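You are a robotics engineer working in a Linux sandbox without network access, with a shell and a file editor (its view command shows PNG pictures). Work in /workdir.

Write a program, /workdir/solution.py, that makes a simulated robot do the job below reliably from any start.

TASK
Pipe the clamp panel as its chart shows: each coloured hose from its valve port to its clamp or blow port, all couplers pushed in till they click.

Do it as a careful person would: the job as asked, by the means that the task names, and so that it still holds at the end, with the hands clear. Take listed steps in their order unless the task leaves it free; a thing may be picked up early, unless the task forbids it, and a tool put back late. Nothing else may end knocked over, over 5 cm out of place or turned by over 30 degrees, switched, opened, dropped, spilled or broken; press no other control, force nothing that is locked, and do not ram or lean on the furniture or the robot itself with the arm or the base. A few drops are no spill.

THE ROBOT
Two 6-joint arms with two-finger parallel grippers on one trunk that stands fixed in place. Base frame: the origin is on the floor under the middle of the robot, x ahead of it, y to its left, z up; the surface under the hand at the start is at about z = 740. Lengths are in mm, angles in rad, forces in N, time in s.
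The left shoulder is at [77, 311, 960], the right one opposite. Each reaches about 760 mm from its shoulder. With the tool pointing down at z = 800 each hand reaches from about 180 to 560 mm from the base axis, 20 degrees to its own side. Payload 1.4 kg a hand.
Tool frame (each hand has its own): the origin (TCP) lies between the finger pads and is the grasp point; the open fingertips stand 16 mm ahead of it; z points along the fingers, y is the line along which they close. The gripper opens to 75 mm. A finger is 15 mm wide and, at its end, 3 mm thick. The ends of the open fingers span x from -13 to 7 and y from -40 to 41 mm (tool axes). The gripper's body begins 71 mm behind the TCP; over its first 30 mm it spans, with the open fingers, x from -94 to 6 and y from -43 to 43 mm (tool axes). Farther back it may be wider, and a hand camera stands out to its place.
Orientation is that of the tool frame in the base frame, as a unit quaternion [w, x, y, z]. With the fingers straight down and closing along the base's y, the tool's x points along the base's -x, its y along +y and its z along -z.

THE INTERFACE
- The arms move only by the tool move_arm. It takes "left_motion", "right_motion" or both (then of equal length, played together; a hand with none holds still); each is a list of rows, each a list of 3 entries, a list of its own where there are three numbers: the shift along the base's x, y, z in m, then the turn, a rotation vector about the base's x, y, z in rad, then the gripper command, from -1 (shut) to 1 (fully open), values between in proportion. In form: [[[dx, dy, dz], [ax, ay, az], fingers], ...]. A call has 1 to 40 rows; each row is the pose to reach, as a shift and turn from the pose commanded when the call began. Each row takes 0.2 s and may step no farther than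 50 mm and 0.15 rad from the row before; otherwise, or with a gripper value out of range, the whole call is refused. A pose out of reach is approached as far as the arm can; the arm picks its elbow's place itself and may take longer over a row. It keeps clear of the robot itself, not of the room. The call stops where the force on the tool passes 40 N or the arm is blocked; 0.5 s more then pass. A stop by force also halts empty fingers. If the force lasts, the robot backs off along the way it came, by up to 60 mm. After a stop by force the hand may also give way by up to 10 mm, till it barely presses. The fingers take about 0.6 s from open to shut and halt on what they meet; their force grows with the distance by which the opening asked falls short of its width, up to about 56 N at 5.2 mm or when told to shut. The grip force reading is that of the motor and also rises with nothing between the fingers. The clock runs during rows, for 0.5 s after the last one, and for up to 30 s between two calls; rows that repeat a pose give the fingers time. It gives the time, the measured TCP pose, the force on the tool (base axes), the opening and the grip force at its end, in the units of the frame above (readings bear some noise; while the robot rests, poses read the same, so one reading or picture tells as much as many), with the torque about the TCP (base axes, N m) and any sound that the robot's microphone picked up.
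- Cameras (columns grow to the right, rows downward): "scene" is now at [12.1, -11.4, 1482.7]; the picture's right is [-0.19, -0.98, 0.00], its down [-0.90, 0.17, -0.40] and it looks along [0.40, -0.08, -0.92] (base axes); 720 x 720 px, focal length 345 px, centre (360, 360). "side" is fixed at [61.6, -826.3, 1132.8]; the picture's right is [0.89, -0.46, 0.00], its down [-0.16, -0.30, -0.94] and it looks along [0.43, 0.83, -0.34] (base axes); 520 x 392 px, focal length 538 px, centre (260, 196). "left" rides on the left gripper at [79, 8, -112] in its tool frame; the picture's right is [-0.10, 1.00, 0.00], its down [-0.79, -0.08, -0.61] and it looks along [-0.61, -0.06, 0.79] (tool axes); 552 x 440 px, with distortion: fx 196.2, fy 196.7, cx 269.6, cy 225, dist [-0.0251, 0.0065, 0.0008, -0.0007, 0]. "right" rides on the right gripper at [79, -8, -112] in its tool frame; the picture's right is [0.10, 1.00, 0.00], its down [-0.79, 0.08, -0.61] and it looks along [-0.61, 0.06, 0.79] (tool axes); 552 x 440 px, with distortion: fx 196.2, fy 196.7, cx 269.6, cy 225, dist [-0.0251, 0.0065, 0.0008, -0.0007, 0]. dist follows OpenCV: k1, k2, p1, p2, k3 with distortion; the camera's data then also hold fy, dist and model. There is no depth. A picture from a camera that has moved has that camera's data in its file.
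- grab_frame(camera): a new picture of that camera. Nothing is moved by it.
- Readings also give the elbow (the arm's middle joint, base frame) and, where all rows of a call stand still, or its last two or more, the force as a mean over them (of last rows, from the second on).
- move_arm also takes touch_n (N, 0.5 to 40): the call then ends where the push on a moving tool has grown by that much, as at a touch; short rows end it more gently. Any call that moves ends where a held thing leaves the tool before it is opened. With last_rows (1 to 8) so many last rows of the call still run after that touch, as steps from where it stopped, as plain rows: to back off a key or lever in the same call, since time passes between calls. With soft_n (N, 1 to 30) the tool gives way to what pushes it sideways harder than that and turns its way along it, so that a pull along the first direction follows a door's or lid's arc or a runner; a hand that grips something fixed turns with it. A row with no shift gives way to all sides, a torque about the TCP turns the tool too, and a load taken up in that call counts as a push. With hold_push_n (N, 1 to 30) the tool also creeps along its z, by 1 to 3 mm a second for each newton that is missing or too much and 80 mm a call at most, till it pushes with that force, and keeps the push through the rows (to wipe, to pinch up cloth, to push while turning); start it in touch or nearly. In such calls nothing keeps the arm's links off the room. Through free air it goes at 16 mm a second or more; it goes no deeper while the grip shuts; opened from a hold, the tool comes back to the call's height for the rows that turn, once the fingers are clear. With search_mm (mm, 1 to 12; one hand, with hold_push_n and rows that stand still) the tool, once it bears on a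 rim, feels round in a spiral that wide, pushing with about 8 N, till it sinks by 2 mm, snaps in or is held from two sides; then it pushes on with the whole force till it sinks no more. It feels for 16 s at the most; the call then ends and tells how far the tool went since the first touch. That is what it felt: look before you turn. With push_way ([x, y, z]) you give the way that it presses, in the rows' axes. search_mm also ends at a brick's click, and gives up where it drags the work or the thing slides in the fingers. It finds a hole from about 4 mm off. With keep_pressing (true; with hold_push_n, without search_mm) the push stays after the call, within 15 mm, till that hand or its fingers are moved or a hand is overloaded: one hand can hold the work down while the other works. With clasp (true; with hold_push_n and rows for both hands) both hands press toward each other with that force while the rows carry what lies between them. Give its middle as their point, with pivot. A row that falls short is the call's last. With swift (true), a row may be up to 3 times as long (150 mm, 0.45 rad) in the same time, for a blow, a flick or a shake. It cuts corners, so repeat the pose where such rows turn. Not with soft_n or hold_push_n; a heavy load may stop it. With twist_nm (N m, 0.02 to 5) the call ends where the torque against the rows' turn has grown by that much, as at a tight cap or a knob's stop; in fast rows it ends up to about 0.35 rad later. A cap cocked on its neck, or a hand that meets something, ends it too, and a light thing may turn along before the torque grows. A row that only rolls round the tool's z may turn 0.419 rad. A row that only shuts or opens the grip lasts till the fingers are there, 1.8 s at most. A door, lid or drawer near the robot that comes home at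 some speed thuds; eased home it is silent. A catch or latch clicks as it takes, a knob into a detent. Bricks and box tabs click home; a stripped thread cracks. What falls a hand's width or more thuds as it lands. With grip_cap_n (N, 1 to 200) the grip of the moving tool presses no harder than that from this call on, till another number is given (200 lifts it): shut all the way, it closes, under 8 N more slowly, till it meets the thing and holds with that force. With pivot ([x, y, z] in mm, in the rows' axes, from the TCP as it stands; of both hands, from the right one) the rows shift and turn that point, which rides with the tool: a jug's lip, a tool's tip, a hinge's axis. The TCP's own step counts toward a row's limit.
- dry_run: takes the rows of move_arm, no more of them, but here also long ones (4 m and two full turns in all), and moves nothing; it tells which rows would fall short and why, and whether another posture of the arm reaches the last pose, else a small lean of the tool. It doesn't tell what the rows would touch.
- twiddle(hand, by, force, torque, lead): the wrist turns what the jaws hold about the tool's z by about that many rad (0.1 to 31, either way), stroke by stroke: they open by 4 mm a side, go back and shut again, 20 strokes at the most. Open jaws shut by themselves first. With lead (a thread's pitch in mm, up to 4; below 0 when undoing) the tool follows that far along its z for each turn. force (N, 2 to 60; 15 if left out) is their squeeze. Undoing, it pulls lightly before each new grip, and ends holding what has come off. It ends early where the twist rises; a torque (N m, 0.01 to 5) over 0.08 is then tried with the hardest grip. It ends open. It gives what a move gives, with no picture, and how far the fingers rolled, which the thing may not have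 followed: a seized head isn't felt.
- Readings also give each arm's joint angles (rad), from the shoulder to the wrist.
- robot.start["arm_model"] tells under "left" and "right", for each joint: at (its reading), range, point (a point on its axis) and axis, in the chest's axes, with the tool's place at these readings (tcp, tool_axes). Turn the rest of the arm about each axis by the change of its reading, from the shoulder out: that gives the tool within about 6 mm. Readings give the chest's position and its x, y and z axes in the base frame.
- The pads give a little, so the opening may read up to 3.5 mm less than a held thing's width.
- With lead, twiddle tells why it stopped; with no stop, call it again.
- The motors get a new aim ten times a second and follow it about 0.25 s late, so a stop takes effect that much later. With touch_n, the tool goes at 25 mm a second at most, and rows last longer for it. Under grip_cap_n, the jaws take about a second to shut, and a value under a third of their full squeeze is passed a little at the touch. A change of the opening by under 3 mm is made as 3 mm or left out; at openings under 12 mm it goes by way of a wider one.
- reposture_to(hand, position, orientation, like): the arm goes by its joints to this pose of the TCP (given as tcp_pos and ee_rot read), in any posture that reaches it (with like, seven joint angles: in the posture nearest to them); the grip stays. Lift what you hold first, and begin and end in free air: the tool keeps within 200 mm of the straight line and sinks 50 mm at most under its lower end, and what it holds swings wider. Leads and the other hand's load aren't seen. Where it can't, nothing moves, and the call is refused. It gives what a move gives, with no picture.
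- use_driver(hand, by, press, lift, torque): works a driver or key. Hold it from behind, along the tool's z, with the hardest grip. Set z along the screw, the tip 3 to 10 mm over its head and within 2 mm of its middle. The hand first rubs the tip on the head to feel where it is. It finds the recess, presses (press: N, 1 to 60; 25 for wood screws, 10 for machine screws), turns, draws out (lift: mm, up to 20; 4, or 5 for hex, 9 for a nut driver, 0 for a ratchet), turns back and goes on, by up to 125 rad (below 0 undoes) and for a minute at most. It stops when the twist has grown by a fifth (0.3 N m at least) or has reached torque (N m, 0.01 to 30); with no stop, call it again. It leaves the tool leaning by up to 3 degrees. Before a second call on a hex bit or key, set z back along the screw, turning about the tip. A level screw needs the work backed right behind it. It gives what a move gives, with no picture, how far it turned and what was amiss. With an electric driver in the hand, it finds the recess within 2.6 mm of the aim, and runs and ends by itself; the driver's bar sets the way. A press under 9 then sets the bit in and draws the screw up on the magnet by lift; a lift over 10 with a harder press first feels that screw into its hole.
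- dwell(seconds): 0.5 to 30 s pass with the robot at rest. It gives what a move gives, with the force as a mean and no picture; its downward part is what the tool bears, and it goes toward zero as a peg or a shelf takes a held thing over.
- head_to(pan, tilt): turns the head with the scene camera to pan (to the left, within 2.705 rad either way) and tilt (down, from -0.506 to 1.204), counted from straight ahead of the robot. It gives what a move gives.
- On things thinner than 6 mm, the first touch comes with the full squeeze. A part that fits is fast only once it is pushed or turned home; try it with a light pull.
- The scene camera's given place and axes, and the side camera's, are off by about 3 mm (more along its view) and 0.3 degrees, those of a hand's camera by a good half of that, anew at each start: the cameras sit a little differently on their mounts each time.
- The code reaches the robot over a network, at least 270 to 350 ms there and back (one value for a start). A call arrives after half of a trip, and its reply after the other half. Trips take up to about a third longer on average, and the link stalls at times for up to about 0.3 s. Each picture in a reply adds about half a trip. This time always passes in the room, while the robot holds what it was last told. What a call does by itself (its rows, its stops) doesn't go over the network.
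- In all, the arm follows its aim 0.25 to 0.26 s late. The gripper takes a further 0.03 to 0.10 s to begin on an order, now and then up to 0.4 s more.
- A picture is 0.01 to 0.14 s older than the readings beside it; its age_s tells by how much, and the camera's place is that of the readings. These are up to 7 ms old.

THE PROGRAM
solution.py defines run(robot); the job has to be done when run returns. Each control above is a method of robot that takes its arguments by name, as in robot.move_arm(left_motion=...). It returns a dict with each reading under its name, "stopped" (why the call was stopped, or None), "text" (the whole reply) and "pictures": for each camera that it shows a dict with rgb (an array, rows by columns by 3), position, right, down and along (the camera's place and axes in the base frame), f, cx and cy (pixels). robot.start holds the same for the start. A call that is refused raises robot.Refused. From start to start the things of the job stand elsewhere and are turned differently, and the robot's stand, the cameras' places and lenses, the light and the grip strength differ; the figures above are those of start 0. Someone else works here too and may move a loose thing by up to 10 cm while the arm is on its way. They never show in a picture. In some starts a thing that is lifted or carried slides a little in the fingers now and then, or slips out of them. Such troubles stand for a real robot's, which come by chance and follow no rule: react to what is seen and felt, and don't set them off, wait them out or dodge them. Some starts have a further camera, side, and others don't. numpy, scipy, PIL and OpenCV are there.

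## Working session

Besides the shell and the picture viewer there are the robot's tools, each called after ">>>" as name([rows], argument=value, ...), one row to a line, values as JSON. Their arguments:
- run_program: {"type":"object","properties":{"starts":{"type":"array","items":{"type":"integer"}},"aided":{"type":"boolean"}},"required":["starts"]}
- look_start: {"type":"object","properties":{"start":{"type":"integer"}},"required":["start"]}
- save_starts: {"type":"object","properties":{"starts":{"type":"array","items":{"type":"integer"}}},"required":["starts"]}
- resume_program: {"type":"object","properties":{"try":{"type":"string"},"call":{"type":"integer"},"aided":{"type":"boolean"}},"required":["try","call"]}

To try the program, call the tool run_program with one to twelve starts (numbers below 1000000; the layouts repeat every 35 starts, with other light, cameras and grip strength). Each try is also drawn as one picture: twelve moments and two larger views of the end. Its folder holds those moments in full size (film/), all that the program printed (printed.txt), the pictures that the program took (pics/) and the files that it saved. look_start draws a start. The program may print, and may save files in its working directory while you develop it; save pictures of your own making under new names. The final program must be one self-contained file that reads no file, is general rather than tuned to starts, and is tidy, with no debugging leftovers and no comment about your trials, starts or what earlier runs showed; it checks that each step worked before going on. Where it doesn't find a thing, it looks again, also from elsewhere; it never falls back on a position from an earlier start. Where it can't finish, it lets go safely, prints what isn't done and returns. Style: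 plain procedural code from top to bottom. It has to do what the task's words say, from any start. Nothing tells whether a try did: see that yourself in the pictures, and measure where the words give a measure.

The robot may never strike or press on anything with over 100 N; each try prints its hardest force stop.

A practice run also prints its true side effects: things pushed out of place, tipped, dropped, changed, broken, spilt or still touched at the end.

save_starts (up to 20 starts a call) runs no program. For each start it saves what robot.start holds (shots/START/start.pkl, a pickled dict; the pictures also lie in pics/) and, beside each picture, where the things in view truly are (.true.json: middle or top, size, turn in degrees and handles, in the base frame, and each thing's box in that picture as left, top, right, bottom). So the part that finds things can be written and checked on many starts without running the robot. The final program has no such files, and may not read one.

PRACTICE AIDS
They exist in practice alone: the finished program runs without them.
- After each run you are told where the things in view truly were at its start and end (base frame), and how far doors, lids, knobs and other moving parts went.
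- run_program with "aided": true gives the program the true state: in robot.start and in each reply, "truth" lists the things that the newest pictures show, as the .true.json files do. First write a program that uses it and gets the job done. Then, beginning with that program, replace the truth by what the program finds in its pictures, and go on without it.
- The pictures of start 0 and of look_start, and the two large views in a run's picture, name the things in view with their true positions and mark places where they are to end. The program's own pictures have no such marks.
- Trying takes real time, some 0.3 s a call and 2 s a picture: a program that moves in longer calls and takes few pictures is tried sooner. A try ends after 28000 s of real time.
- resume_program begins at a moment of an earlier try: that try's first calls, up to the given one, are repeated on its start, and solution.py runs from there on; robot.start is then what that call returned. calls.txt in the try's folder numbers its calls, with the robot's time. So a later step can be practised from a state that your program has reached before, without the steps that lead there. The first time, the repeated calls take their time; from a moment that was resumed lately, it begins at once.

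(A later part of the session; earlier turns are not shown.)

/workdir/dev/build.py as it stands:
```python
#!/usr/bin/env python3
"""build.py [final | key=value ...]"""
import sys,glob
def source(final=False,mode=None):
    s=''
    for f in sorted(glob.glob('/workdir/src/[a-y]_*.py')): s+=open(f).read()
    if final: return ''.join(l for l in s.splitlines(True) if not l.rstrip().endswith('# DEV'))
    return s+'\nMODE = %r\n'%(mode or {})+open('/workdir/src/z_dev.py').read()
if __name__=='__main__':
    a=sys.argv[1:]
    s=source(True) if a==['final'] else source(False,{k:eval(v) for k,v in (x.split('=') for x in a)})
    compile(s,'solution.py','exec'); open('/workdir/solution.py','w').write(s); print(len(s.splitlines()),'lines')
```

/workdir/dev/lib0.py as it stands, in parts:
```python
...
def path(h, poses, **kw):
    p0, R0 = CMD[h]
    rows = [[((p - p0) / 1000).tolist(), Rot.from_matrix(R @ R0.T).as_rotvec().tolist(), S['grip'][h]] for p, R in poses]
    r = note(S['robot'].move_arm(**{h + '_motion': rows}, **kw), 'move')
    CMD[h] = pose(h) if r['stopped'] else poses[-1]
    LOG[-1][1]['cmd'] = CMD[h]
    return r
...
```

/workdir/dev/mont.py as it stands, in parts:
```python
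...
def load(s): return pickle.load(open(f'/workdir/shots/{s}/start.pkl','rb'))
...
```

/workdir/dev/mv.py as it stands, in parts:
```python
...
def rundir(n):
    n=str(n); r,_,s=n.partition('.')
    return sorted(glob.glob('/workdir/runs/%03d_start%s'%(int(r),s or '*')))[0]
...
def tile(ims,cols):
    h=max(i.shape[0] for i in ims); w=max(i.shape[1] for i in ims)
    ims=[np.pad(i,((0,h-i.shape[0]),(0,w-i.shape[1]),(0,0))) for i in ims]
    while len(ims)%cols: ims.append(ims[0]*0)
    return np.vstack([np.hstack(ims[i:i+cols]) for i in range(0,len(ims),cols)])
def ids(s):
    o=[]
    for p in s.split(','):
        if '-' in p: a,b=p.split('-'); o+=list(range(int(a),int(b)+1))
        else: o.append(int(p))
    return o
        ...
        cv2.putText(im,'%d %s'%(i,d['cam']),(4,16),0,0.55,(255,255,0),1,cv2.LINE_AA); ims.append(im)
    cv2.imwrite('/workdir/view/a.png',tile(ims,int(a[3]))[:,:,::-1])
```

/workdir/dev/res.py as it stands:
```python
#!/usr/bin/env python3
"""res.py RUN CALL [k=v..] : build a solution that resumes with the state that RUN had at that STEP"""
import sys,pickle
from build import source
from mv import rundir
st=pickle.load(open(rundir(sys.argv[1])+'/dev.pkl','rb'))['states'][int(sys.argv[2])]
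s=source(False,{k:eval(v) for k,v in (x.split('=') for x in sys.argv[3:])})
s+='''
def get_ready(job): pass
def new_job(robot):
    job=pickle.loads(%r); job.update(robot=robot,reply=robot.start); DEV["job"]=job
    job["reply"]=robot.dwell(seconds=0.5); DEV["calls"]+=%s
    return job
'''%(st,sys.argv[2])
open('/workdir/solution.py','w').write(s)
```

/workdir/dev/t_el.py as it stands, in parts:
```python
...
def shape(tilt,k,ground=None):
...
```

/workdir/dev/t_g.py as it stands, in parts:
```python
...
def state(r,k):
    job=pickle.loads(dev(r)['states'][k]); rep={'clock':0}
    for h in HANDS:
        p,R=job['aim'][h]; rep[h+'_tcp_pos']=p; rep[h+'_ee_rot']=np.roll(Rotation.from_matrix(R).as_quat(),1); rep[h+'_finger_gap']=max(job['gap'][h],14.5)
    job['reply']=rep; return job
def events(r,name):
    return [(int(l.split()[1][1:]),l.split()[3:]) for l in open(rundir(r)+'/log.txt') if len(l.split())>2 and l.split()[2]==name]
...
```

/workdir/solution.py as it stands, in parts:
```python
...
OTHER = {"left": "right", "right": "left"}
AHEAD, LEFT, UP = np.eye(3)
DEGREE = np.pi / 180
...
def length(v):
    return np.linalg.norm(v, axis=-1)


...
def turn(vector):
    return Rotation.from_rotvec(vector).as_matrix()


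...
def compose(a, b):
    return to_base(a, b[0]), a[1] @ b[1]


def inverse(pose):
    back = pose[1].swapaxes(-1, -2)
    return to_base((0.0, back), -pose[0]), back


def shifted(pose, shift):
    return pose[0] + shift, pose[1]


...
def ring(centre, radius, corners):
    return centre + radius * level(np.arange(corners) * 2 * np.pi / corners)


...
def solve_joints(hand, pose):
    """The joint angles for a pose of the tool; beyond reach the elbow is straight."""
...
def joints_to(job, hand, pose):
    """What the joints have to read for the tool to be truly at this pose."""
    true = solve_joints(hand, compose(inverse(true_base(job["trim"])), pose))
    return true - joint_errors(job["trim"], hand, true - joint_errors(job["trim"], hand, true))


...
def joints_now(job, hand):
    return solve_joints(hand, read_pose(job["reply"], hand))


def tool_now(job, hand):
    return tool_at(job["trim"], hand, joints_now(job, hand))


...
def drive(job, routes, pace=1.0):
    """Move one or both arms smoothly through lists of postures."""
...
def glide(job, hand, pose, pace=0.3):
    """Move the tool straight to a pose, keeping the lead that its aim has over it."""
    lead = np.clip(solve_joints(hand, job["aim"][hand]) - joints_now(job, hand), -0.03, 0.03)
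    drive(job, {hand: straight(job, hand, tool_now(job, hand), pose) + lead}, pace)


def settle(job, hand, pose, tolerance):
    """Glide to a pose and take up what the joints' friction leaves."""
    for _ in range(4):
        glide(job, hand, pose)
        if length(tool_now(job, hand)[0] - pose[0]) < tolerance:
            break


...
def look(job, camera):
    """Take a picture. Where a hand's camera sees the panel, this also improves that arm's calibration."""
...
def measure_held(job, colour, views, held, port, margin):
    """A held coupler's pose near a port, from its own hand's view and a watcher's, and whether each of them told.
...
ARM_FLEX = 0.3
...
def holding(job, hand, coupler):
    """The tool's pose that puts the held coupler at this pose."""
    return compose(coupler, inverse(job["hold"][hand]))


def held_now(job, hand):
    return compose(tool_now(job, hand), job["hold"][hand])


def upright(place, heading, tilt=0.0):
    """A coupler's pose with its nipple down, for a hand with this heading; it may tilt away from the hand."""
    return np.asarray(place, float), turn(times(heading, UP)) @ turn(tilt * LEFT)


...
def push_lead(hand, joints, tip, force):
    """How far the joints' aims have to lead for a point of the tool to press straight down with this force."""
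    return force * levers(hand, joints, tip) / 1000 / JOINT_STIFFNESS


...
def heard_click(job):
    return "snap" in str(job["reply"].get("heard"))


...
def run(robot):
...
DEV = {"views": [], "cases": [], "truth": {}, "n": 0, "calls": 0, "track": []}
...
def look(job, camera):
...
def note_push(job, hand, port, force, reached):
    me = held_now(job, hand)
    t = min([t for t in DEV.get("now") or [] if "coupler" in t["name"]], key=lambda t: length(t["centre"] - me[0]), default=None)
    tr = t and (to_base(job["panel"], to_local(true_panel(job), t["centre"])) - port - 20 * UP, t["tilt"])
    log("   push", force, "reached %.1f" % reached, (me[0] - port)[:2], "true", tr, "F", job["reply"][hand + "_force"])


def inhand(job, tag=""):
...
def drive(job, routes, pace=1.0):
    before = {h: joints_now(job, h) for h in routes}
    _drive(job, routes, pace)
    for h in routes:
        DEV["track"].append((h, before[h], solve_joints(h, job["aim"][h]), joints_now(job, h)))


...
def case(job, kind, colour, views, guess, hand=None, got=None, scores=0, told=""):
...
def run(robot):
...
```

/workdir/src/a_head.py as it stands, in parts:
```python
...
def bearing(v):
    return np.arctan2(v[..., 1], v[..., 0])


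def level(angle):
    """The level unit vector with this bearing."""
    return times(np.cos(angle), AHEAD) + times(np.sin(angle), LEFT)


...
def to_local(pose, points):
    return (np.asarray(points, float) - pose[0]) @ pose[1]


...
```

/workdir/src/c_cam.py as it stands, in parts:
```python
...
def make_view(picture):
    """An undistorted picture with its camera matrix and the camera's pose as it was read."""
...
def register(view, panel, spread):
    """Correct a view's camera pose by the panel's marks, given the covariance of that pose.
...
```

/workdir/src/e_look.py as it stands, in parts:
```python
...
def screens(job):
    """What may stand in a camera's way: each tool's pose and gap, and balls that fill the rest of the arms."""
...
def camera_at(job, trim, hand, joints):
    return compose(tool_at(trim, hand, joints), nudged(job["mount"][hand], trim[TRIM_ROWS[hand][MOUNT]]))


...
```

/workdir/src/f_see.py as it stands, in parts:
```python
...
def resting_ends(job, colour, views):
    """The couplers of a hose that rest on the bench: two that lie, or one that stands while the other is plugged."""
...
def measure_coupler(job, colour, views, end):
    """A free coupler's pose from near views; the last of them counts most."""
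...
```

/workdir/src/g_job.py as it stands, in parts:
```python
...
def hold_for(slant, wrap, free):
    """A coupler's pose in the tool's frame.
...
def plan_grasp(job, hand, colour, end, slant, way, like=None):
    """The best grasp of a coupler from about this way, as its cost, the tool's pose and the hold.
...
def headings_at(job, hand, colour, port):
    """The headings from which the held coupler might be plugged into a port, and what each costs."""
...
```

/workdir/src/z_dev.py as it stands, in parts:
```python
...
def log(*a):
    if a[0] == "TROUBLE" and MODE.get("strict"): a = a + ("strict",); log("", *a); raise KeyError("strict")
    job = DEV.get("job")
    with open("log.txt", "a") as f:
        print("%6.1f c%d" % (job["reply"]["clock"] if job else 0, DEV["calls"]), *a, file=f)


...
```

```bash
cd /workdir/dev; cat > pv.py <<'E'
"""pv.py RUN ids cols [zoom]: raw pictures by file number"""
import sys,glob,cv2,numpy as np
from mv import rundir,tile,ids
a=sys.argv; ims=[]
for n in ids(a[2]):
    f=glob.glob(rundir(a[1])+'/pics/%03d_*.png'%n)[0]; im=(255*(cv2.imread(f)/255)**.75).astype(np.uint8)
    if im.shape[0]==720: im=cv2.resize(im[215:465,203:517],(552,440),interpolation=cv2.INTER_CUBIC)
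    z=float(a[4]) if len(a)>4 else 1; im=cv2.resize(im,None,fx=z,fy=z,interpolation=cv2.INTER_AREA if z<1 else cv2.INTER_CUBIC)
    cv2.putText(im,f.split('/')[-1][:-4],(4,16),0,0.55,(0,255,255),1,cv2.LINE_AA); ims.append(im)
cv2.imwrite('/workdir/view/a.png',tile(ims,int(a[3])))
E
python3 pv.py 62.11 492,504,508,541,543,553,554,560,561 3 0.85
```

```text
(no output)
```

View /workdir/view/a.png

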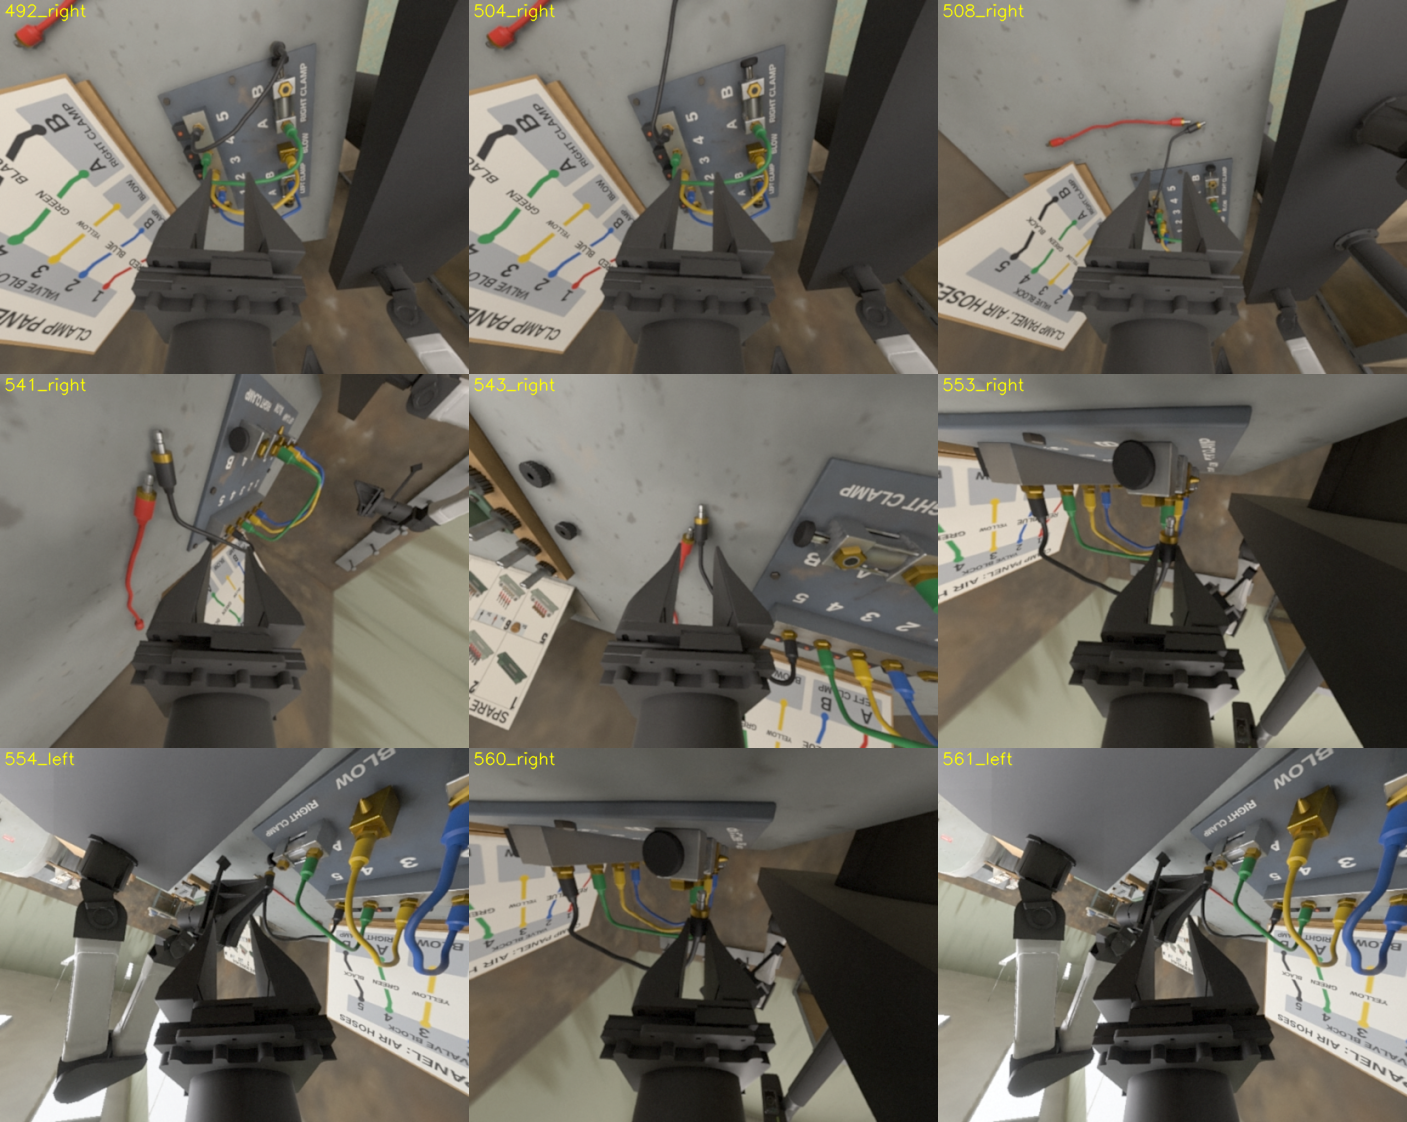

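```bash
cd /workdir; dev/lr 63.16 535 640 150 | grep -v "found\|arch\|seated"
```

```text
c537 true [[390.0 206.0 816.0]]
c542 take left red
c544 case free [149] [54] moved [0.1 -0.2 -0.8][1 -4] ERR [1. 1. -0.5][-1 -1]
c546 case free [149 150] [52 46] moved [1.6 0.8 -1. ][-1 -1] ERR [-0.6 0.3 0.5][0 0]
c550 grip 14.6 51.8 [-1.6 0.2 31.2] [21.1 0. 25.5] [0.2 -0.6 -0.8]
c550 bring_second_end left red
c550 second -94.0 [0]
c553 plug left red
c556 case held [151 152] [45 22] 1 1 moved [0.2 -0.3 -0.2][0 0] ERR [-2.1 1.2 -1. ][5 -3]
c559 case held [153 154] [45 20] 1 1 moved [2. -0. 0.4][0 0] ERR [-2.8 1.4 -1. ][4 -3]
c563 push 1 0 reached -0.0 [-1.3 -1.5] true [-1 1 -1] 5 F [1.9 1.3 0.9]
c564 push 8 0 reached 4.2 [-0.1 -0.8] true [-0 -1 -6] 5 F [-1.8 -5.3 4.9]
c565 push 14 0 reached 6.0 [0.3 0.4] true [-0 -1 -9] 5 F [-0.8 -7.6 9.1]
c566 push 18 0 reached 6.0 [0.2 0.3] true [-0 -1 -9] 5 F [-2.3 -2.1 16.6]
c567 push 21 0 reached 5.8 [0. 0.9] true [-0 -1 -9] 5 F [-2.4 -2.5 24.1]
c568 push 25 0 reached 5.2 [-0.6 0.9] true [-0 -1 -9] 5 F [1.1 -1.1 22.6]
c569 push 28 0 reached 5.0 [-1.1 1.6] true [-0 -1 -9] 5 F [-0.5 -1.4 25.8]
c575 push 1 0 reached 0.3 [-0.1 -1.4] true [1 3 -2] 4 F [-1.1 -1.0 2.2]
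c576 push 8 0 reached 5.8 [0.6 -0.7] true [0 1 -8] 4 F [-0.7 -2.2 8.6]
c577 push 14 0 reached 7.5 [0.7 -0.5] true [0 1 -10] 4 F [-2.7 -3.3 13.7]
c578 push 18 0 reached 7.5 [0.6 0.1] true [0 1 -10] 4 F [-0.1 -3.9 23.1]
c579 push 21 0 reached 7.1 [0.6 0.1] true [0 1 -10] 4 F [0.9 -1.6 23.7]
c580 push 25 0 reached 7.4 [0.7 0.8] true [0 1 -11] 4 F [-1.3 -5.8 30.4]
c581 push 28 0 reached 7.3 [0.5 1.4] true [0 1 -11] 4 F [0.1 -2.1 32.6]
c583 ! None row 6 left hand: the force on the tool passed its limit at 51 N 
c583 TROUBLE row 6 left hand: the force on the tool passed its limit at 51 N 
c584 ! None row 5 left hand: the force on the tool passed its limit at 55 N 
c585 ! None row 5 left hand: the force on the tool passed its limit at 56 N 
c586 ! None row 4 left hand: the force on the tool passed its limit at 43 N 
c586 STEP red 1 [70 90 34] [0 -0 10] [-69 112 38] [-1 0 10]
c586 inhand at step left [-69. 116. 40] tilt me 3 true 4 turn None centre [2.6 0.2 -1.4] gap 14.6 F [0.5 -5.5 -5.0]
c586 bring_second_end left red
c586 second -94.0 [0.2]
c587 ! None row 4 left hand: the force on the tool passed its limit at 48 N 
c587 TROUBLE row 4 left hand: the force on the tool passed its limit at 48 N 
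c590 lay_down left red
c597 STEP red 1 [70 90 34] [-0 0 10] [0 232 0] [-2 -0 10]
c597 swing_out left red
c600 true [[374.0 202.0 835.0]]
c605 take left red
c607 case free [159] [50] moved [1.6 0.5 4.7][1 -2] ERR [-6.9 -3.1 2.7][-8 -3]
c609 case free [159 160] [50 50] moved [-3.5 -1.4 -0.1][-7 -3] ERR [-2.4 -2.4 3.3][-1 0]
c613 grip 14.9 52.0 [-0.3 -0. 32.7] [18.9 0. 28.2] [0.2 -1. -0. ]
c613 bring_second_end left red
c613 second -94.0 [0]
c616 plug left red
c619 case held [161 162] [46 16] 1 1 moved [-3.8 0.4 2.9][0 0] ERR [0.8 -0.6 0.6][0 0]
c624 case held [163 164] [46 17] 1 1 moved [0.5 -0.2 0.1][0 0] ERR [0.6 0.4 -0.3][-1 0]
c626 push 1 0 reached 2.7 [-0.2 1. ] true [0 0 -3] 1 F [-2.8 -1.1 -1.5]
c627 push 8 0 reached 6.9 [0.4 1.9] true [0 0 -8] 1 F [-1.7 -1.5 4.8]
c628 push 14 0 reached 8.1 [-0.4 2.9] true [0 0 -11] 1 F [-0.3 -0.7 14.4]
c629 ! snap None
c629 push 18 0 reached 10.8 [-0.7 4.1] true [0 0 -14] 0 F [-2.3 -2.2 16.5]
```

```bash
cd /workdir; python3 - <<'E'
import glob,re
for d in sorted(glob.glob('runs/06[13]_*')):
    L=[l for l in open(d+'/log.txt')]; out=[]
    for i,l in enumerate(L):
        if 'snap' in l:
            n=next((x for x in L[i+1:i+3] if ' push ' in x),None); p=next(x for x in L[i-1::-1] if ' push ' in x)
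            F=lambda x:float(re.findall(r'-?\d+\.?\d*',x.split(' F ')[1])[2])
            out.append('%s/%.0f'%(n.split()[3][1:-1] if n else 'late',F(p)))
    print(d[5:],*out)
E
```

```text
061_start0 18/14 14/8 18/12 18/14 14/9 14/10 14/8 18/14 14/11 14/8
061_start2 14/9 18/14 18/13 18/13 14/9 18/14 14/10 18/13 14/8 18/15
061_start3 18/14 14/10 18/14 18/18 14/11 18/18 14/10 14/7 14/8 18/13
061_start4 18/15 18/14 18/11 14/8 18/14 18/11 18/14 21/13 14/7 18/12
061_start5 18/15 14/9 18/14 21/14 14/8 18/14 14/10 18/13 14/8 18/14
061_start7 18/14 14/8 18/12 18/15 14/10 18/13 14/8 18/14 14/8 18/19
063_start11 14/10 14/8 18/13 14/10 14/9 18/15 14/12 18/10 18/14 18/12
063_start15 18/12 18/14 18/14 18/14 14/9 18/12 14/10 14/9 25/28 18/13
063_start16 14/11 14/8 18/12 18/13 14/10 18/12 18/13 18/14 18/15 18/14
063_start17 14/10 14/8 18/13 18/14 14/8 18/13 14/9 18/14 14/10 14/10
063_start18 14/7 18/14 18/13 18/13 18/15 18/12 14/10 14/9 14/8 21/17
063_start46 18/14 14/10 18/13 18/12 14/8 14/9 14/9 21/22 14/8 18/11
```

```bash
cd /workdir/dev; cat > x_wob.py <<'E'
import sys,subprocess
subprocess.run(['python3','res.py']+sys.argv[1:3]+['peek=0'],check=True)
open('/workdir/solution.py','a').write('''
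def press(job, hand, mouth, lead, depth, force, tilt=None):
    tilts = np.zeros((1, 3)) if tilt is None else np.r_[ring(tilt * LEFT, 3.0, 6), [tilt * LEFT]] * DEGREE
    joints = joints_to(job, hand, holding(job, hand, (mouth[0] - depth * UP, mouth[1] @ turn(tilts))))
    with suppress(RuntimeError):
        drive(job, {hand: joints + lead + push_lead(hand, joints, job["hold"][hand][0], force)}, 0.25)
    felt = length(job["reply"][hand + "_force"])
    reached = mouth[0][2] - held_now(job, hand)[0][2] - ARM_FLEX * np.sign(force) * min(abs(force), felt + 2)
    note_push(job, hand, mouth[0], (force, tilt), reached)
    return reached, felt

def feel_in(job, hand, port, heading):
    hold = job["hold"][hand]
    for ex, ey in %s:
        log("EXP", ex, ey)
        mouth = upright(port, heading); mouth = (mouth[0], mouth[1] @ turn(np.array([ey, ex, 0]) * DEGREE))
        settle(job, hand, holding(job, hand, shifted(mouth, 4 * UP)), 0.8)
        inhand(job)
        lead, reached = solve_joints(hand, job["aim"][hand]) - joints_now(job, hand), 0.0
        for depth, force, tilt in [(3,1,None),(7,8,None),(10,14,None),(12,18,None),(12,18,0),(12,18,-4),(12,18,-8),(12,18,-12),(12,18,4),(12,24,0)]:
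            reached, felt = press(job, hand, mouth, lead, min(depth, max(reached + 3.5, 7)), force, tilt)
            if heard_click(job) or (force >= 14 and reached < 2.5): break
        for depth, force, tilt in [(10,0,None),(6,-6,0),(4,-12,-4),(4,-12,-8),(4,-18,0),(4,-18,4)]:
            reached, felt = press(job, hand, mouth, lead, min(depth, reached), force, tilt)
            if reached < 0: break
        glide(job, hand, holding(job, hand, upright(port + 6 * UP, heading)))
        settle(job, hand, holding(job, hand, upright(port + 6 * UP, heading)), 0.8)
        views = [look(job, hand), look(job, OTHER[hand])]
        coupler, told = measure_held(job, DEV["colour"], views, held_now(job, hand), port, 0.03)
        case(job, "held", DEV["colour"], views, held_now(job, hand), hand, coupler, job["scores"], told)
        job["hold"][hand] = compose(inverse(tool_now(job, hand)), coupler)
    raise KeyError("end")
'''%sys.argv[3])
compile(open('/workdir/solution.py').read(),'s','exec'); print('ok')
E
python3 x_wob.py 63.16 553 '[(0,0),(8,0),(0,5),(-6,0)]'
```

```text
ok
```

>>> resume_program(try="063_start16", call=553, aided=true)

```text
start 16: the program ran to its end; ended at 1510 s after 77 calls; force stops 7, the hardest at 61 N; side effects: air hose red b is still touched; picture: runs/064_start16/film.png
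truly, at the start (base frame, mm): red air hose middle [421.0, -233.0, 745.0]; red coupler middle [560.0, -210.0, 748.0], turned -82.0 degrees; red coupler middle [282.0, -247.0, 748.0], turned -82.0 degrees; blue air hose middle [363.0, 240.0, 745.0]; blue coupler middle [503.0, 254.0, 748.0], turned -83.0 degrees; blue coupler middle [225.0, 219.0, 748.0], turned -83.0 degrees; yellow air hose middle [368.0, -150.0, 745.0]; yellow coupler middle [508.0, -150.0, 748.0], turned -92.0 degrees; yellow coupler middle [229.0, -142.0, 748.0], turned -92.0 degrees; green air hose middle [508.0, 354.0, 745.0]; green coupler middle [647.0, 332.0, 748.0], turned -97.0 degrees; green coupler middle [369.0, 368.0, 748.0], turned -97.0 degrees; black air hose middle [365.0, 318.0, 745.0]; black coupler middle [505.0, 322.0, 748.0], turned -87.0 degrees; black coupler middle [225.0, 305.0, 748.0], turned -87.0 degrees; black knurled nut middle [290.0, -405.0, 748.0], turned -90.0 degrees
truly, at the end (base frame, mm): red air hose middle [349.0, 138.0, 868.0]; red coupler middle [420.0, 130.0, 794.0], turned -64.0 degrees; red coupler middle [280.0, 153.0, 815.0], turned 81.0 degrees; blue air hose middle [345.0, 87.0, 861.0]; blue coupler middle [420.0, 85.0, 794.0], turned -143.0 degrees; blue coupler middle [280.0, 98.0, 794.0], turned 132.0 degrees; yellow air hose middle [351.0, 45.0, 862.0]; yellow coupler middle [280.0, 40.0, 794.0], turned 1.0 degrees; yellow coupler middle [420.0, 40.0, 794.0], turned 22.0 degrees; green air hose middle [345.0, -1.0, 859.0]; green coupler middle [420.0, -5.0, 794.0], turned -70.0 degrees; green coupler middle [280.0, -18.0, 794.0], turned 22.0 degrees; black air hose middle [346.0, -51.0, 858.0]; black coupler middle [420.0, -50.0, 794.0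], turned -70.0 degrees; black coupler middle [280.0, -72.0, 794.0], turned 11.0 degrees
    entered, clicked = feel_in(job, hand, port, heading)
                       ~~~~~~~^^^^^^^^^^^^^^^^^^^^^^^^^^
  File "solution.py", line 1920, in feel_in
    raise KeyError("end")
KeyError: 'end'

plugged {'red': 1, 'blue': 2, 'yellow': 2, 'green': 2, 'black': 2} clock 1508.7
```

```bash
cd /workdir; dev/lr 64 555 900 130 | sed 's/left hand: the force on the tool passed its limit//'
```

```text
c557 plug left red
c560 case held [1 2] [43 21] 1 1 moved [-0.4 -0.3 0. ][1 0] ERR [-1.1 0.6 -0.6][5 -3]
c563 case held [3 4] [43 20] 1 1 moved [0.4 -0.2 0.1][0 0] ERR [-0.9 0.3 -0.8][4 -2]
c563 EXP 0 0
c564 inhand left [-71. 112. 52] tilt me 0 true 5 turn None centre [0.2 -0.2 -1.4] gap 14.6 F [-1.6 -0.4 0.0]
c565 push 1 None reached 1.8 [0.1 -0.4] true [-0 -1 -3] 5 F [3.7 1.4 -2.0]
c566 push 8 None reached 6.0 [0.4 1.1] true [-0 -1 -8] 5 F [-1.3 -2.0 6.0]
c567 push 14 None reached 7.3 [0. 1.4] true [-0 -1 -10] 5 F [-0.1 -0.7 12.4]
c568 push 18 None reached 7.2 [-1.2 1.2] true [-0 -1 -10] 4 F [0.4 1.6 23.5]
c569 ! snap None
c569 push 18 0 reached 10.7 [-0.4 2. ] true [0 0 -14] 2 F [0.0 1.8 15.3]
c570 push 0 None reached 12.5 [0.5 0.6] true [-0 -1 -14] 3 F [2.7 -0.2 -4.0]
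c571 push -6 0 reached 10.1 [0.2 1.8] true [0 0 -10] 1 F [1.6 -1.0 -13.9]
c572 ! pop None
c572 push -12 -4 reached -22.9 [1.4 -21.6] true [2 -18 23] 15 F [1.8 0.5 -2.3]
c577 case held [5 6] [49 23] 1 1 moved [1.7 0.4 -0.4][0 0] ERR [0. 0. -0][0 -1]
c577 EXP 8 0
c579 inhand left [-70. 112. 52] tilt me 8 true 7 turn None centre [-0.8 0.8 -1. ] gap 14.6 F [-3.3 0.0 -0.5]
c580 push 1 None reached 3.2 [-0.7 0. ] true [-0 -2 -4] 7 F [-1.0 1.7 3.2]
c581 push 8 None reached 6.2 [-0.9 1.8] true [-0 -2 -8] 7 F [-1.7 0.8 10.4]
c582 push 14 None reached 6.3 [-1.8 2.2] true [-0 -2 -8] 7 F [-1.7 4.4 23.3]
c583 push 18 None reached 7.4 [-3.9 3.1] true [-0 -2 -8] 7 F [-2.6 5.3 26.5]
c584 ! snap None
c584 push 18 0 reached 10.1 [-1.6 4.3] true [-0 -1 -13] 3 F [-0.7 7.4 20.5]
c585 push 0 None reached 12.6 [-0.5 2.4] true [-0 -1 -14] 3 F [-1.2 0.0 -4.1]
c586 push -6 0 reached 12.0 [0.2 3.9] true [0 0 -12] 0 F [-1.4 -0.3 -11.5]
c587 ! pop None
c587 push -12 -4 reached 6.0 [-0.9 1. ] true [0 1 -4] 5 F [-2.3 12.8 -0.1]
c588 push -12 -8 reached -18.8 [1.5 -21.2] true [1 -19 20] 17 F [2.5 1.3 -1.7]
c592 case held [7 8] [46 21] 1 1 moved [0.9 0.2 -0.3][-1 -1] ERR [3.1 -0.6 -0.1][-8 0]
c592 EXP 0 5
c595 inhand left [-70. 112. 52] tilt me 5 true 9 turn None centre [1.3 0. -0. ] gap 14.6 F [1.7 0.9 -1.4]
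c596 push 1 None reached 1.9 [-1.1 0.5] true [-2 1 -2] 9 F [-3.5 7.3 10.9]
c597 push 8 None reached 2.3 [-2.1 1.4] true [-2 1 -2] 10 F [-0.7 14.7 24.9]
c598 push 14 None reached 3.2 [-4.4 2.1] true [-2 1 -2] 10 F [-1.0 12.1 27.2]
c599 push 18 None reached 2.9 [-5.7 3. ] true [-2 1 -2] 9 F [-3.2 10.3 32.4]
c600 push 18 0 reached 6.3 [-0.5 4. ] true [-1 1 -8] 6 F [-0.3 -1.3 17.7]
c601 push 18 -4 reached 8.2 [0.9 1.1] true [-1 1 -9] 5 F [3.4 -1.6 16.4]
c602 push 18 -8 reached 9.2 [2.2 -0.5] true [-1 1 -10] 5 F [4.1 -7.1 13.6]
c603 push 18 -12 reached 9.8 [2.5 -2.1] true [-1 1 -10] 4 F [3.6 -10.9 9.4]
c604 ! snap None
c604 push 18 4 reached 13.8 [-1.4 4.5] true [-1 0 -13] 3 F [4.4 -1.2 11.7]
c605 push 0 None reached 15.0 [1. 2.6] true [-1 0 -13] 3 F [0.4 -12.4 -8.5]
c606 ! None row 5  at 45 N 
c606 push -6 0 reached 16.9 [2.3 2.7] true [-1 0 -13] 3 F [-0.6 -8.0 -5.1]
c607 ! None row 9  at 61 N 
c607 push -12 -4 reached 18.5 [2.5 2.1] true [0 0 -13] 3 F [0.0 -10.0 -7.1]
c608 ! None row 9  at 54 N 
c608 push -12 -8 reached 18.1 [3.1 0.2] true [0 1 -13] 3 F [4.8 -5.9 -6.6]
c609 ! None row 6  at 49 N 
c609 push -18 0 reached 17.8 [2.9 1.3] true [-1 0 -13] 3 F [-1.6 -9.2 -2.9]
c610 ! None row 5  at 45 N 
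c610 push -18 4 reached 17.0 [2.4 2.6] true [-1 0 -13] 3 F [-1.0 -6.4 -4.0]
c611 ! pop None
c614 case held [9 10] [47 26] 1 1 moved [1.9 -0.2 2. ][-1 0] ERR [1.4 1. -0.5][-3 -2]
c614 EXP -6 0
c615 inhand left [-71. 112. 52] tilt me 6 true 10 turn None centre [1.1 0.4 -1. ] gap 15.1 F [1.1 0.7 -1.4]
c616 push 1 None reached 2.5 [0.2 1.5] true [0 3 -3] 10 F [-0.5 -0.1 1.2]
c617 push 8 None reached 5.8 [0.5 1.6] true [0 3 -7] 10 F [1.6 3.8 10.4]
c618 push 14 None reached 5.5 [-0.5 1.6] true [1 3 -7] 10 F [0.4 6.8 27.1]
c619 push 18 None reached 4.6 [-0. 1.7] true [0 3 -7] 10 F [-1.9 5.3 24.4]
c620 push 18 0 reached 7.5 [1.2 1.6] true [0 1 -10] 4 F [0.2 -1.0 15.7]
c621 push 18 -4 reached 8.8 [1. -0.8] true [0 1 -11] 2 F [-1.0 -6.4 12.4]
c622 ! None row 15  at 40 N 
c622 push 18 -8 reached 7.4 [-0.9 -4.5] true [0 1 -12] 3 F [2.6 -4.6 5.2]
c623 ! None row 6  at 46 N 
c623 push 18 -12 reached 7.1 [-1.3 -4.4] true [0 1 -11] 3 F [3.1 -3.4 9.0]
c624 ! snap None
c624 push 18 4 reached 12.6 [0.6 2.2] true [0 0 -14] 1 F [-0.7 -5.2 12.0]
c625 push 0 None reached 13.8 [-0.2 -0. ] true [0 1 -14] 3 F [-0.8 -11.7 -5.5]
c626 ! pop None
c626 push -6 0 reached -4.8 [-2.7 -9.8] true [-1 -5 6] 8 F [-0.8 1.0 -1.6]
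c630 case held [11 12] [41 25] 1 1 moved [-1.2 0.3 0.4][0 0] ERR [-0.7 -0.4 -0. ][2 0]
c630 Traceback most recent call last:
```

```bash
cd /workdir; python3 - <<'E'
import glob,re,numpy as np
np.set_printoptions(precision=1,suppress=True,linewidth=200)
R=[]
for d in sorted(glob.glob('runs/0[56]*')):
    if not glob.glob(d+'/log.txt') or '064' in d: continue
    for l in open(d+'/log.txt'):
        if ' push (' in l and 'array' in l:
            f=float(l.split('push (')[1].split(',')[0]); r=float(l.split('reached ')[1].split()[0])
            t=[float(x) for x in re.findall(r'-?\d+\.?\d*',l.split('true')[1])]
            R.append((f,r,-t[2],t[3],np.linalg.norm(t[4:7])))
R=np.array(R)
for f in (1,8,14,18):
    for lo,hi in((-9,0.5),(0.5,2.5),(2.5,20)):
        S=R[(R[:,0]==f)&(R[:,2]>lo)&(R[:,2]<=hi)]
        if len(S): print(f,(lo,hi),len(S),'reached',np.percentile(S[:,1],(0,2,50,98,100)),'felt',np.percentile(S[:,4],(0,2,50,98,100)))
E
```

```text
1 (-9, 0.5) 7 reached [-0.5 -0.5 -0.3  3.3  3.7] felt [ 0.9  2.6 17.5 20.9 21.1]
1 (0.5, 2.5) 69 reached [-0.2 -0.1  2.   3.2  3.3] felt [ 0.5  0.9  2.8 10.4 11.5]
1 (2.5, 20) 143 reached [1.3 1.6 3.  5.5 6.3] felt [ 0.9  1.1  3.4  7.8 22.9]
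8 (-9, 0.5) 4 reached [0.8 0.8 1.8 2.7 2.7] felt [28.1 28.2 30.  32.8 32.9]
8 (0.5, 2.5) 5 reached [1.5 1.5 2.6 2.9 2.9] felt [12.6 12.6 12.8 27.7 27.9]
8 (2.5, 20) 206 reached [ 3.1  3.6  7.8 17.4 25.2] felt [ 1.3  2.7  8.6 14.1 20.9]
14 (0.5, 2.5) 2 reached [3.1 3.1 4.2 5.3 5.3] felt [23.7 24.  30.1 36.2 36.5]
14 (2.5, 20) 202 reached [ 3.7  4.6 11.1 17.7 39.6] felt [ 0.8 10.9 14.  24.3 27. ]
18 (0.5, 2.5) 1 reached [4.5 4.5 4.5 4.5 4.5] felt [31. 31. 31. 31. 31.]
18 (2.5, 20) 122 reached [ 3.3  4.4 12.6 19.1 21.6] felt [13.1 13.3 18.8 29.7 37. ]
```

```bash
cd /workdir/dev; cat > t_sl.py <<'E'
from t_g import *
import collections
R=[os.path.basename(d)[:3]+'.'+d.split('start')[1] for d in sorted(glob.glob('/workdir/runs/0%s_*'%sys.argv[1]))]
S=collections.defaultdict(list)
for r in R:
    for name in ('hold_up','bring_second_end'):
        seen=set()
        for k,(hand,col) in events(r,name):
            job=state(r,k); h=job['hold'][hand]
            sl=round(np.degrees(np.arctan2(-h[1][2,2],-h[1][0,2])))
            if name=='hold_up': S[col,'ho' if col in seen else 'pick'].append(sl); seen.add(col)
            else:
                e=compose(inverse(job['panel']),held_now(job,hand)); H,C=headings_at(job,hand,col,job['ports'][col][1])
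                S[col,'2nd'].append('%d@%d,%d,t%d'%(sl,*e[0][:2],np.degrees(np.arccos(e[1][2,2]))))
for k in sorted(S): print(*k,*S[k])
E
python3 t_sl.py '6[13]'
```

```text
black 2nd 45@-56,-226,t30 45@-12,-250,t23 45@-41,-230,t24 45@-63,-219,t30 45@0,-267,t27 45@-37,-242,t28 30@-6,-279,t61 45@-63,-221,t30 45@-37,-242,t26 45@-32,-240,t22 20@-50,-245,t69 45@-45,-236,t26
black ho 30 30 30 30 30 30 30 30 30 30 30 30
black pick 25 35 35 30 35 35 35 35 35 35 25 35
blue 2nd 45@81,221,t11 45@73,227,t13 45@78,221,t11 45@81,226,t15 45@77,223,t14 45@67,223,t14 45@28,222,t19 45@78,226,t16 45@79,224,t13 45@74,221,t13 45@79,214,t8 45@77,228,t17 45@84,226,t14
blue ho 30 30 30 30 30 30 30 30 30 30 30 30
blue pick 35 35 30 35 35 35 35 35 35 30 25 35
green 2nd 20@-57,-201,t67 45@-35,-198,t24 45@-35,-194,t25 45@-38,-195,t22 45@-20,-206,t23 45@-32,-199,t26 45@-31,-199,t24 45@-32,-197,t22 45@-14,-214,t28 45@-4,-211,t23 45@-41,-186,t22 45@-29,-210,t29
green ho 30 30 30 30 30 30 30 30 30 30 30 30
green pick 20 30 25 35 30 35 35 25 25 35 35 35
red 2nd 30@-42,258,t63 45@-77,190,t19 30@-41,254,t62 45@-35,251,t38 25@-41,257,t67 45@-39,240,t32 25@-40,257,t65 30@-49,242,t65 30@-47,251,t64 30@-68,116,t3 45@-1,227,t9 25@-42,254,t66 30@-41,255,t62 45@-32,248,t33
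red ho 30 30 30 30 30 30 30 30 30 30 30 30
red pick 30 35 35 35 35 35 25 35 35 35 35 25
yellow 2nd 35@-18,189,t46 35@-15,191,t45 35@-24,188,t45 35@-29,181,t43 35@-24,186,t44 35@-28,186,t45 35@-21,190,t44 35@-26,186,t45 35@-30,185,t44 35@-27,188,t47 35@-15,190,t44 35@-23,186,t43
yellow pick 35 35 35 35 35 35 30 35 35 25 35 30
```

```bash
cd /workdir/dev; cat > t_f11.py <<'E'
from t_g import *
k=[k for k,a in events('63.11','take') if a[1]=='black'][-1]
job=state('63.11',k)
def raw(n):
    f=glob.glob(rundir('62.11')+'/pics/%03d_*.png'%n)[0][:-4]; pic=json.load(open(f+'.json')); pic['rgb']=cv2.imread(f+'.png')[:,:,::-1]
    v=make_view(pic); cam=f.split('_')[-1]; v['screens']=screens(job)
    if cam=='scene': v['pose']=job['head']; return v
    j=solve_joints(cam,compose(v['pose'],inverse(job['mount'][cam]))); v['pose']=camera_at(job,job['trim'],cam,j)
    print(register(v,job['panel'],np.diag([3,3,3,.01,.01,.01])**2) is not None); return v
vs=[raw(506),raw(508)]
job['ends']['black'][1:]=[]
e=resting_ends(job,'black',vs); job['ends']['black'][1:]=e; job['ends']['red']=resting_ends(job,'red',vs)
e2=measure_coupler(job,'black',[raw(541),raw(543)],e[0])
print([to_local(job['panel'],x[0]) for x in job['ends']['red']])
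for end in (e[0],e2):
  print(to_local(job['panel'],end[0]),end[1][:,2]*10)
  for J in (job,dict(job,ends={c:(v if c!='red' else []) for c,v in job['ends'].items()})):
    c,g,h=plan_grasp(J,'right','black',end,45*DEGREE,2*level(bearing(job['ends']['black'][0][0]-end[0]))+LEFT-2*UP)
    J['hold']['right']=h
    print(c,np.degrees(np.arctan2(-h[1][2,2],-h[1][0,2])),h[0],headings_at(J,'right','black',job['ports']['black'][1])[1].min())
for s in (10,15,20,25,30):
    job['hold']['right']=hold_for(s*DEGREE,9.3,17.); print(s,headings_at(job,'right','black',job['ports']['black'][1])[1].min(),headings_at(job,'right','black',job['ports']['black'][0])[1].min())
E
python3 t_f11.py
```

```text
True
   found black (array([ -45., -240.,    7.]), array([70., 51.], dtype=float32)) (array([ 81., -11.,  60.]), array([73.,  0.], dtype=float32)) (array([ 71., -89.,  47.]), array([66.,  0.], dtype=float32))
   found red (array([ -17., -253.,    7.]), array([124., 132.], dtype=float32))
True
True
[array([ -35.3, -250.6,    7.8])]
[ -63.2 -242.7    7.8] [9.9 1.6 0. ]
inf 9.999999999999996 [24.5  0.  14.7] 69.59795122205563
9.749786124917186 9.999999999999996 [24.5  0.  14.7] 69.59795122205563
[ -63.4 -242.     2.8] [9.5 1.5 2.7]
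14.629515597226083 9.999999999999996 [29.4  0.  15.5] 69.59796104181942
0.9161527500002231 19.99999999999999 [23.5  0.  20.4] 19.028560136624446
10 71.91036720071733 40.92560218305513
15 51.02571322013113 40.29153223335049
20 19.024622913839526 18.23948227737379
25 0.7550849813313798 0.0
30 0.5062031645725784 0.0
```

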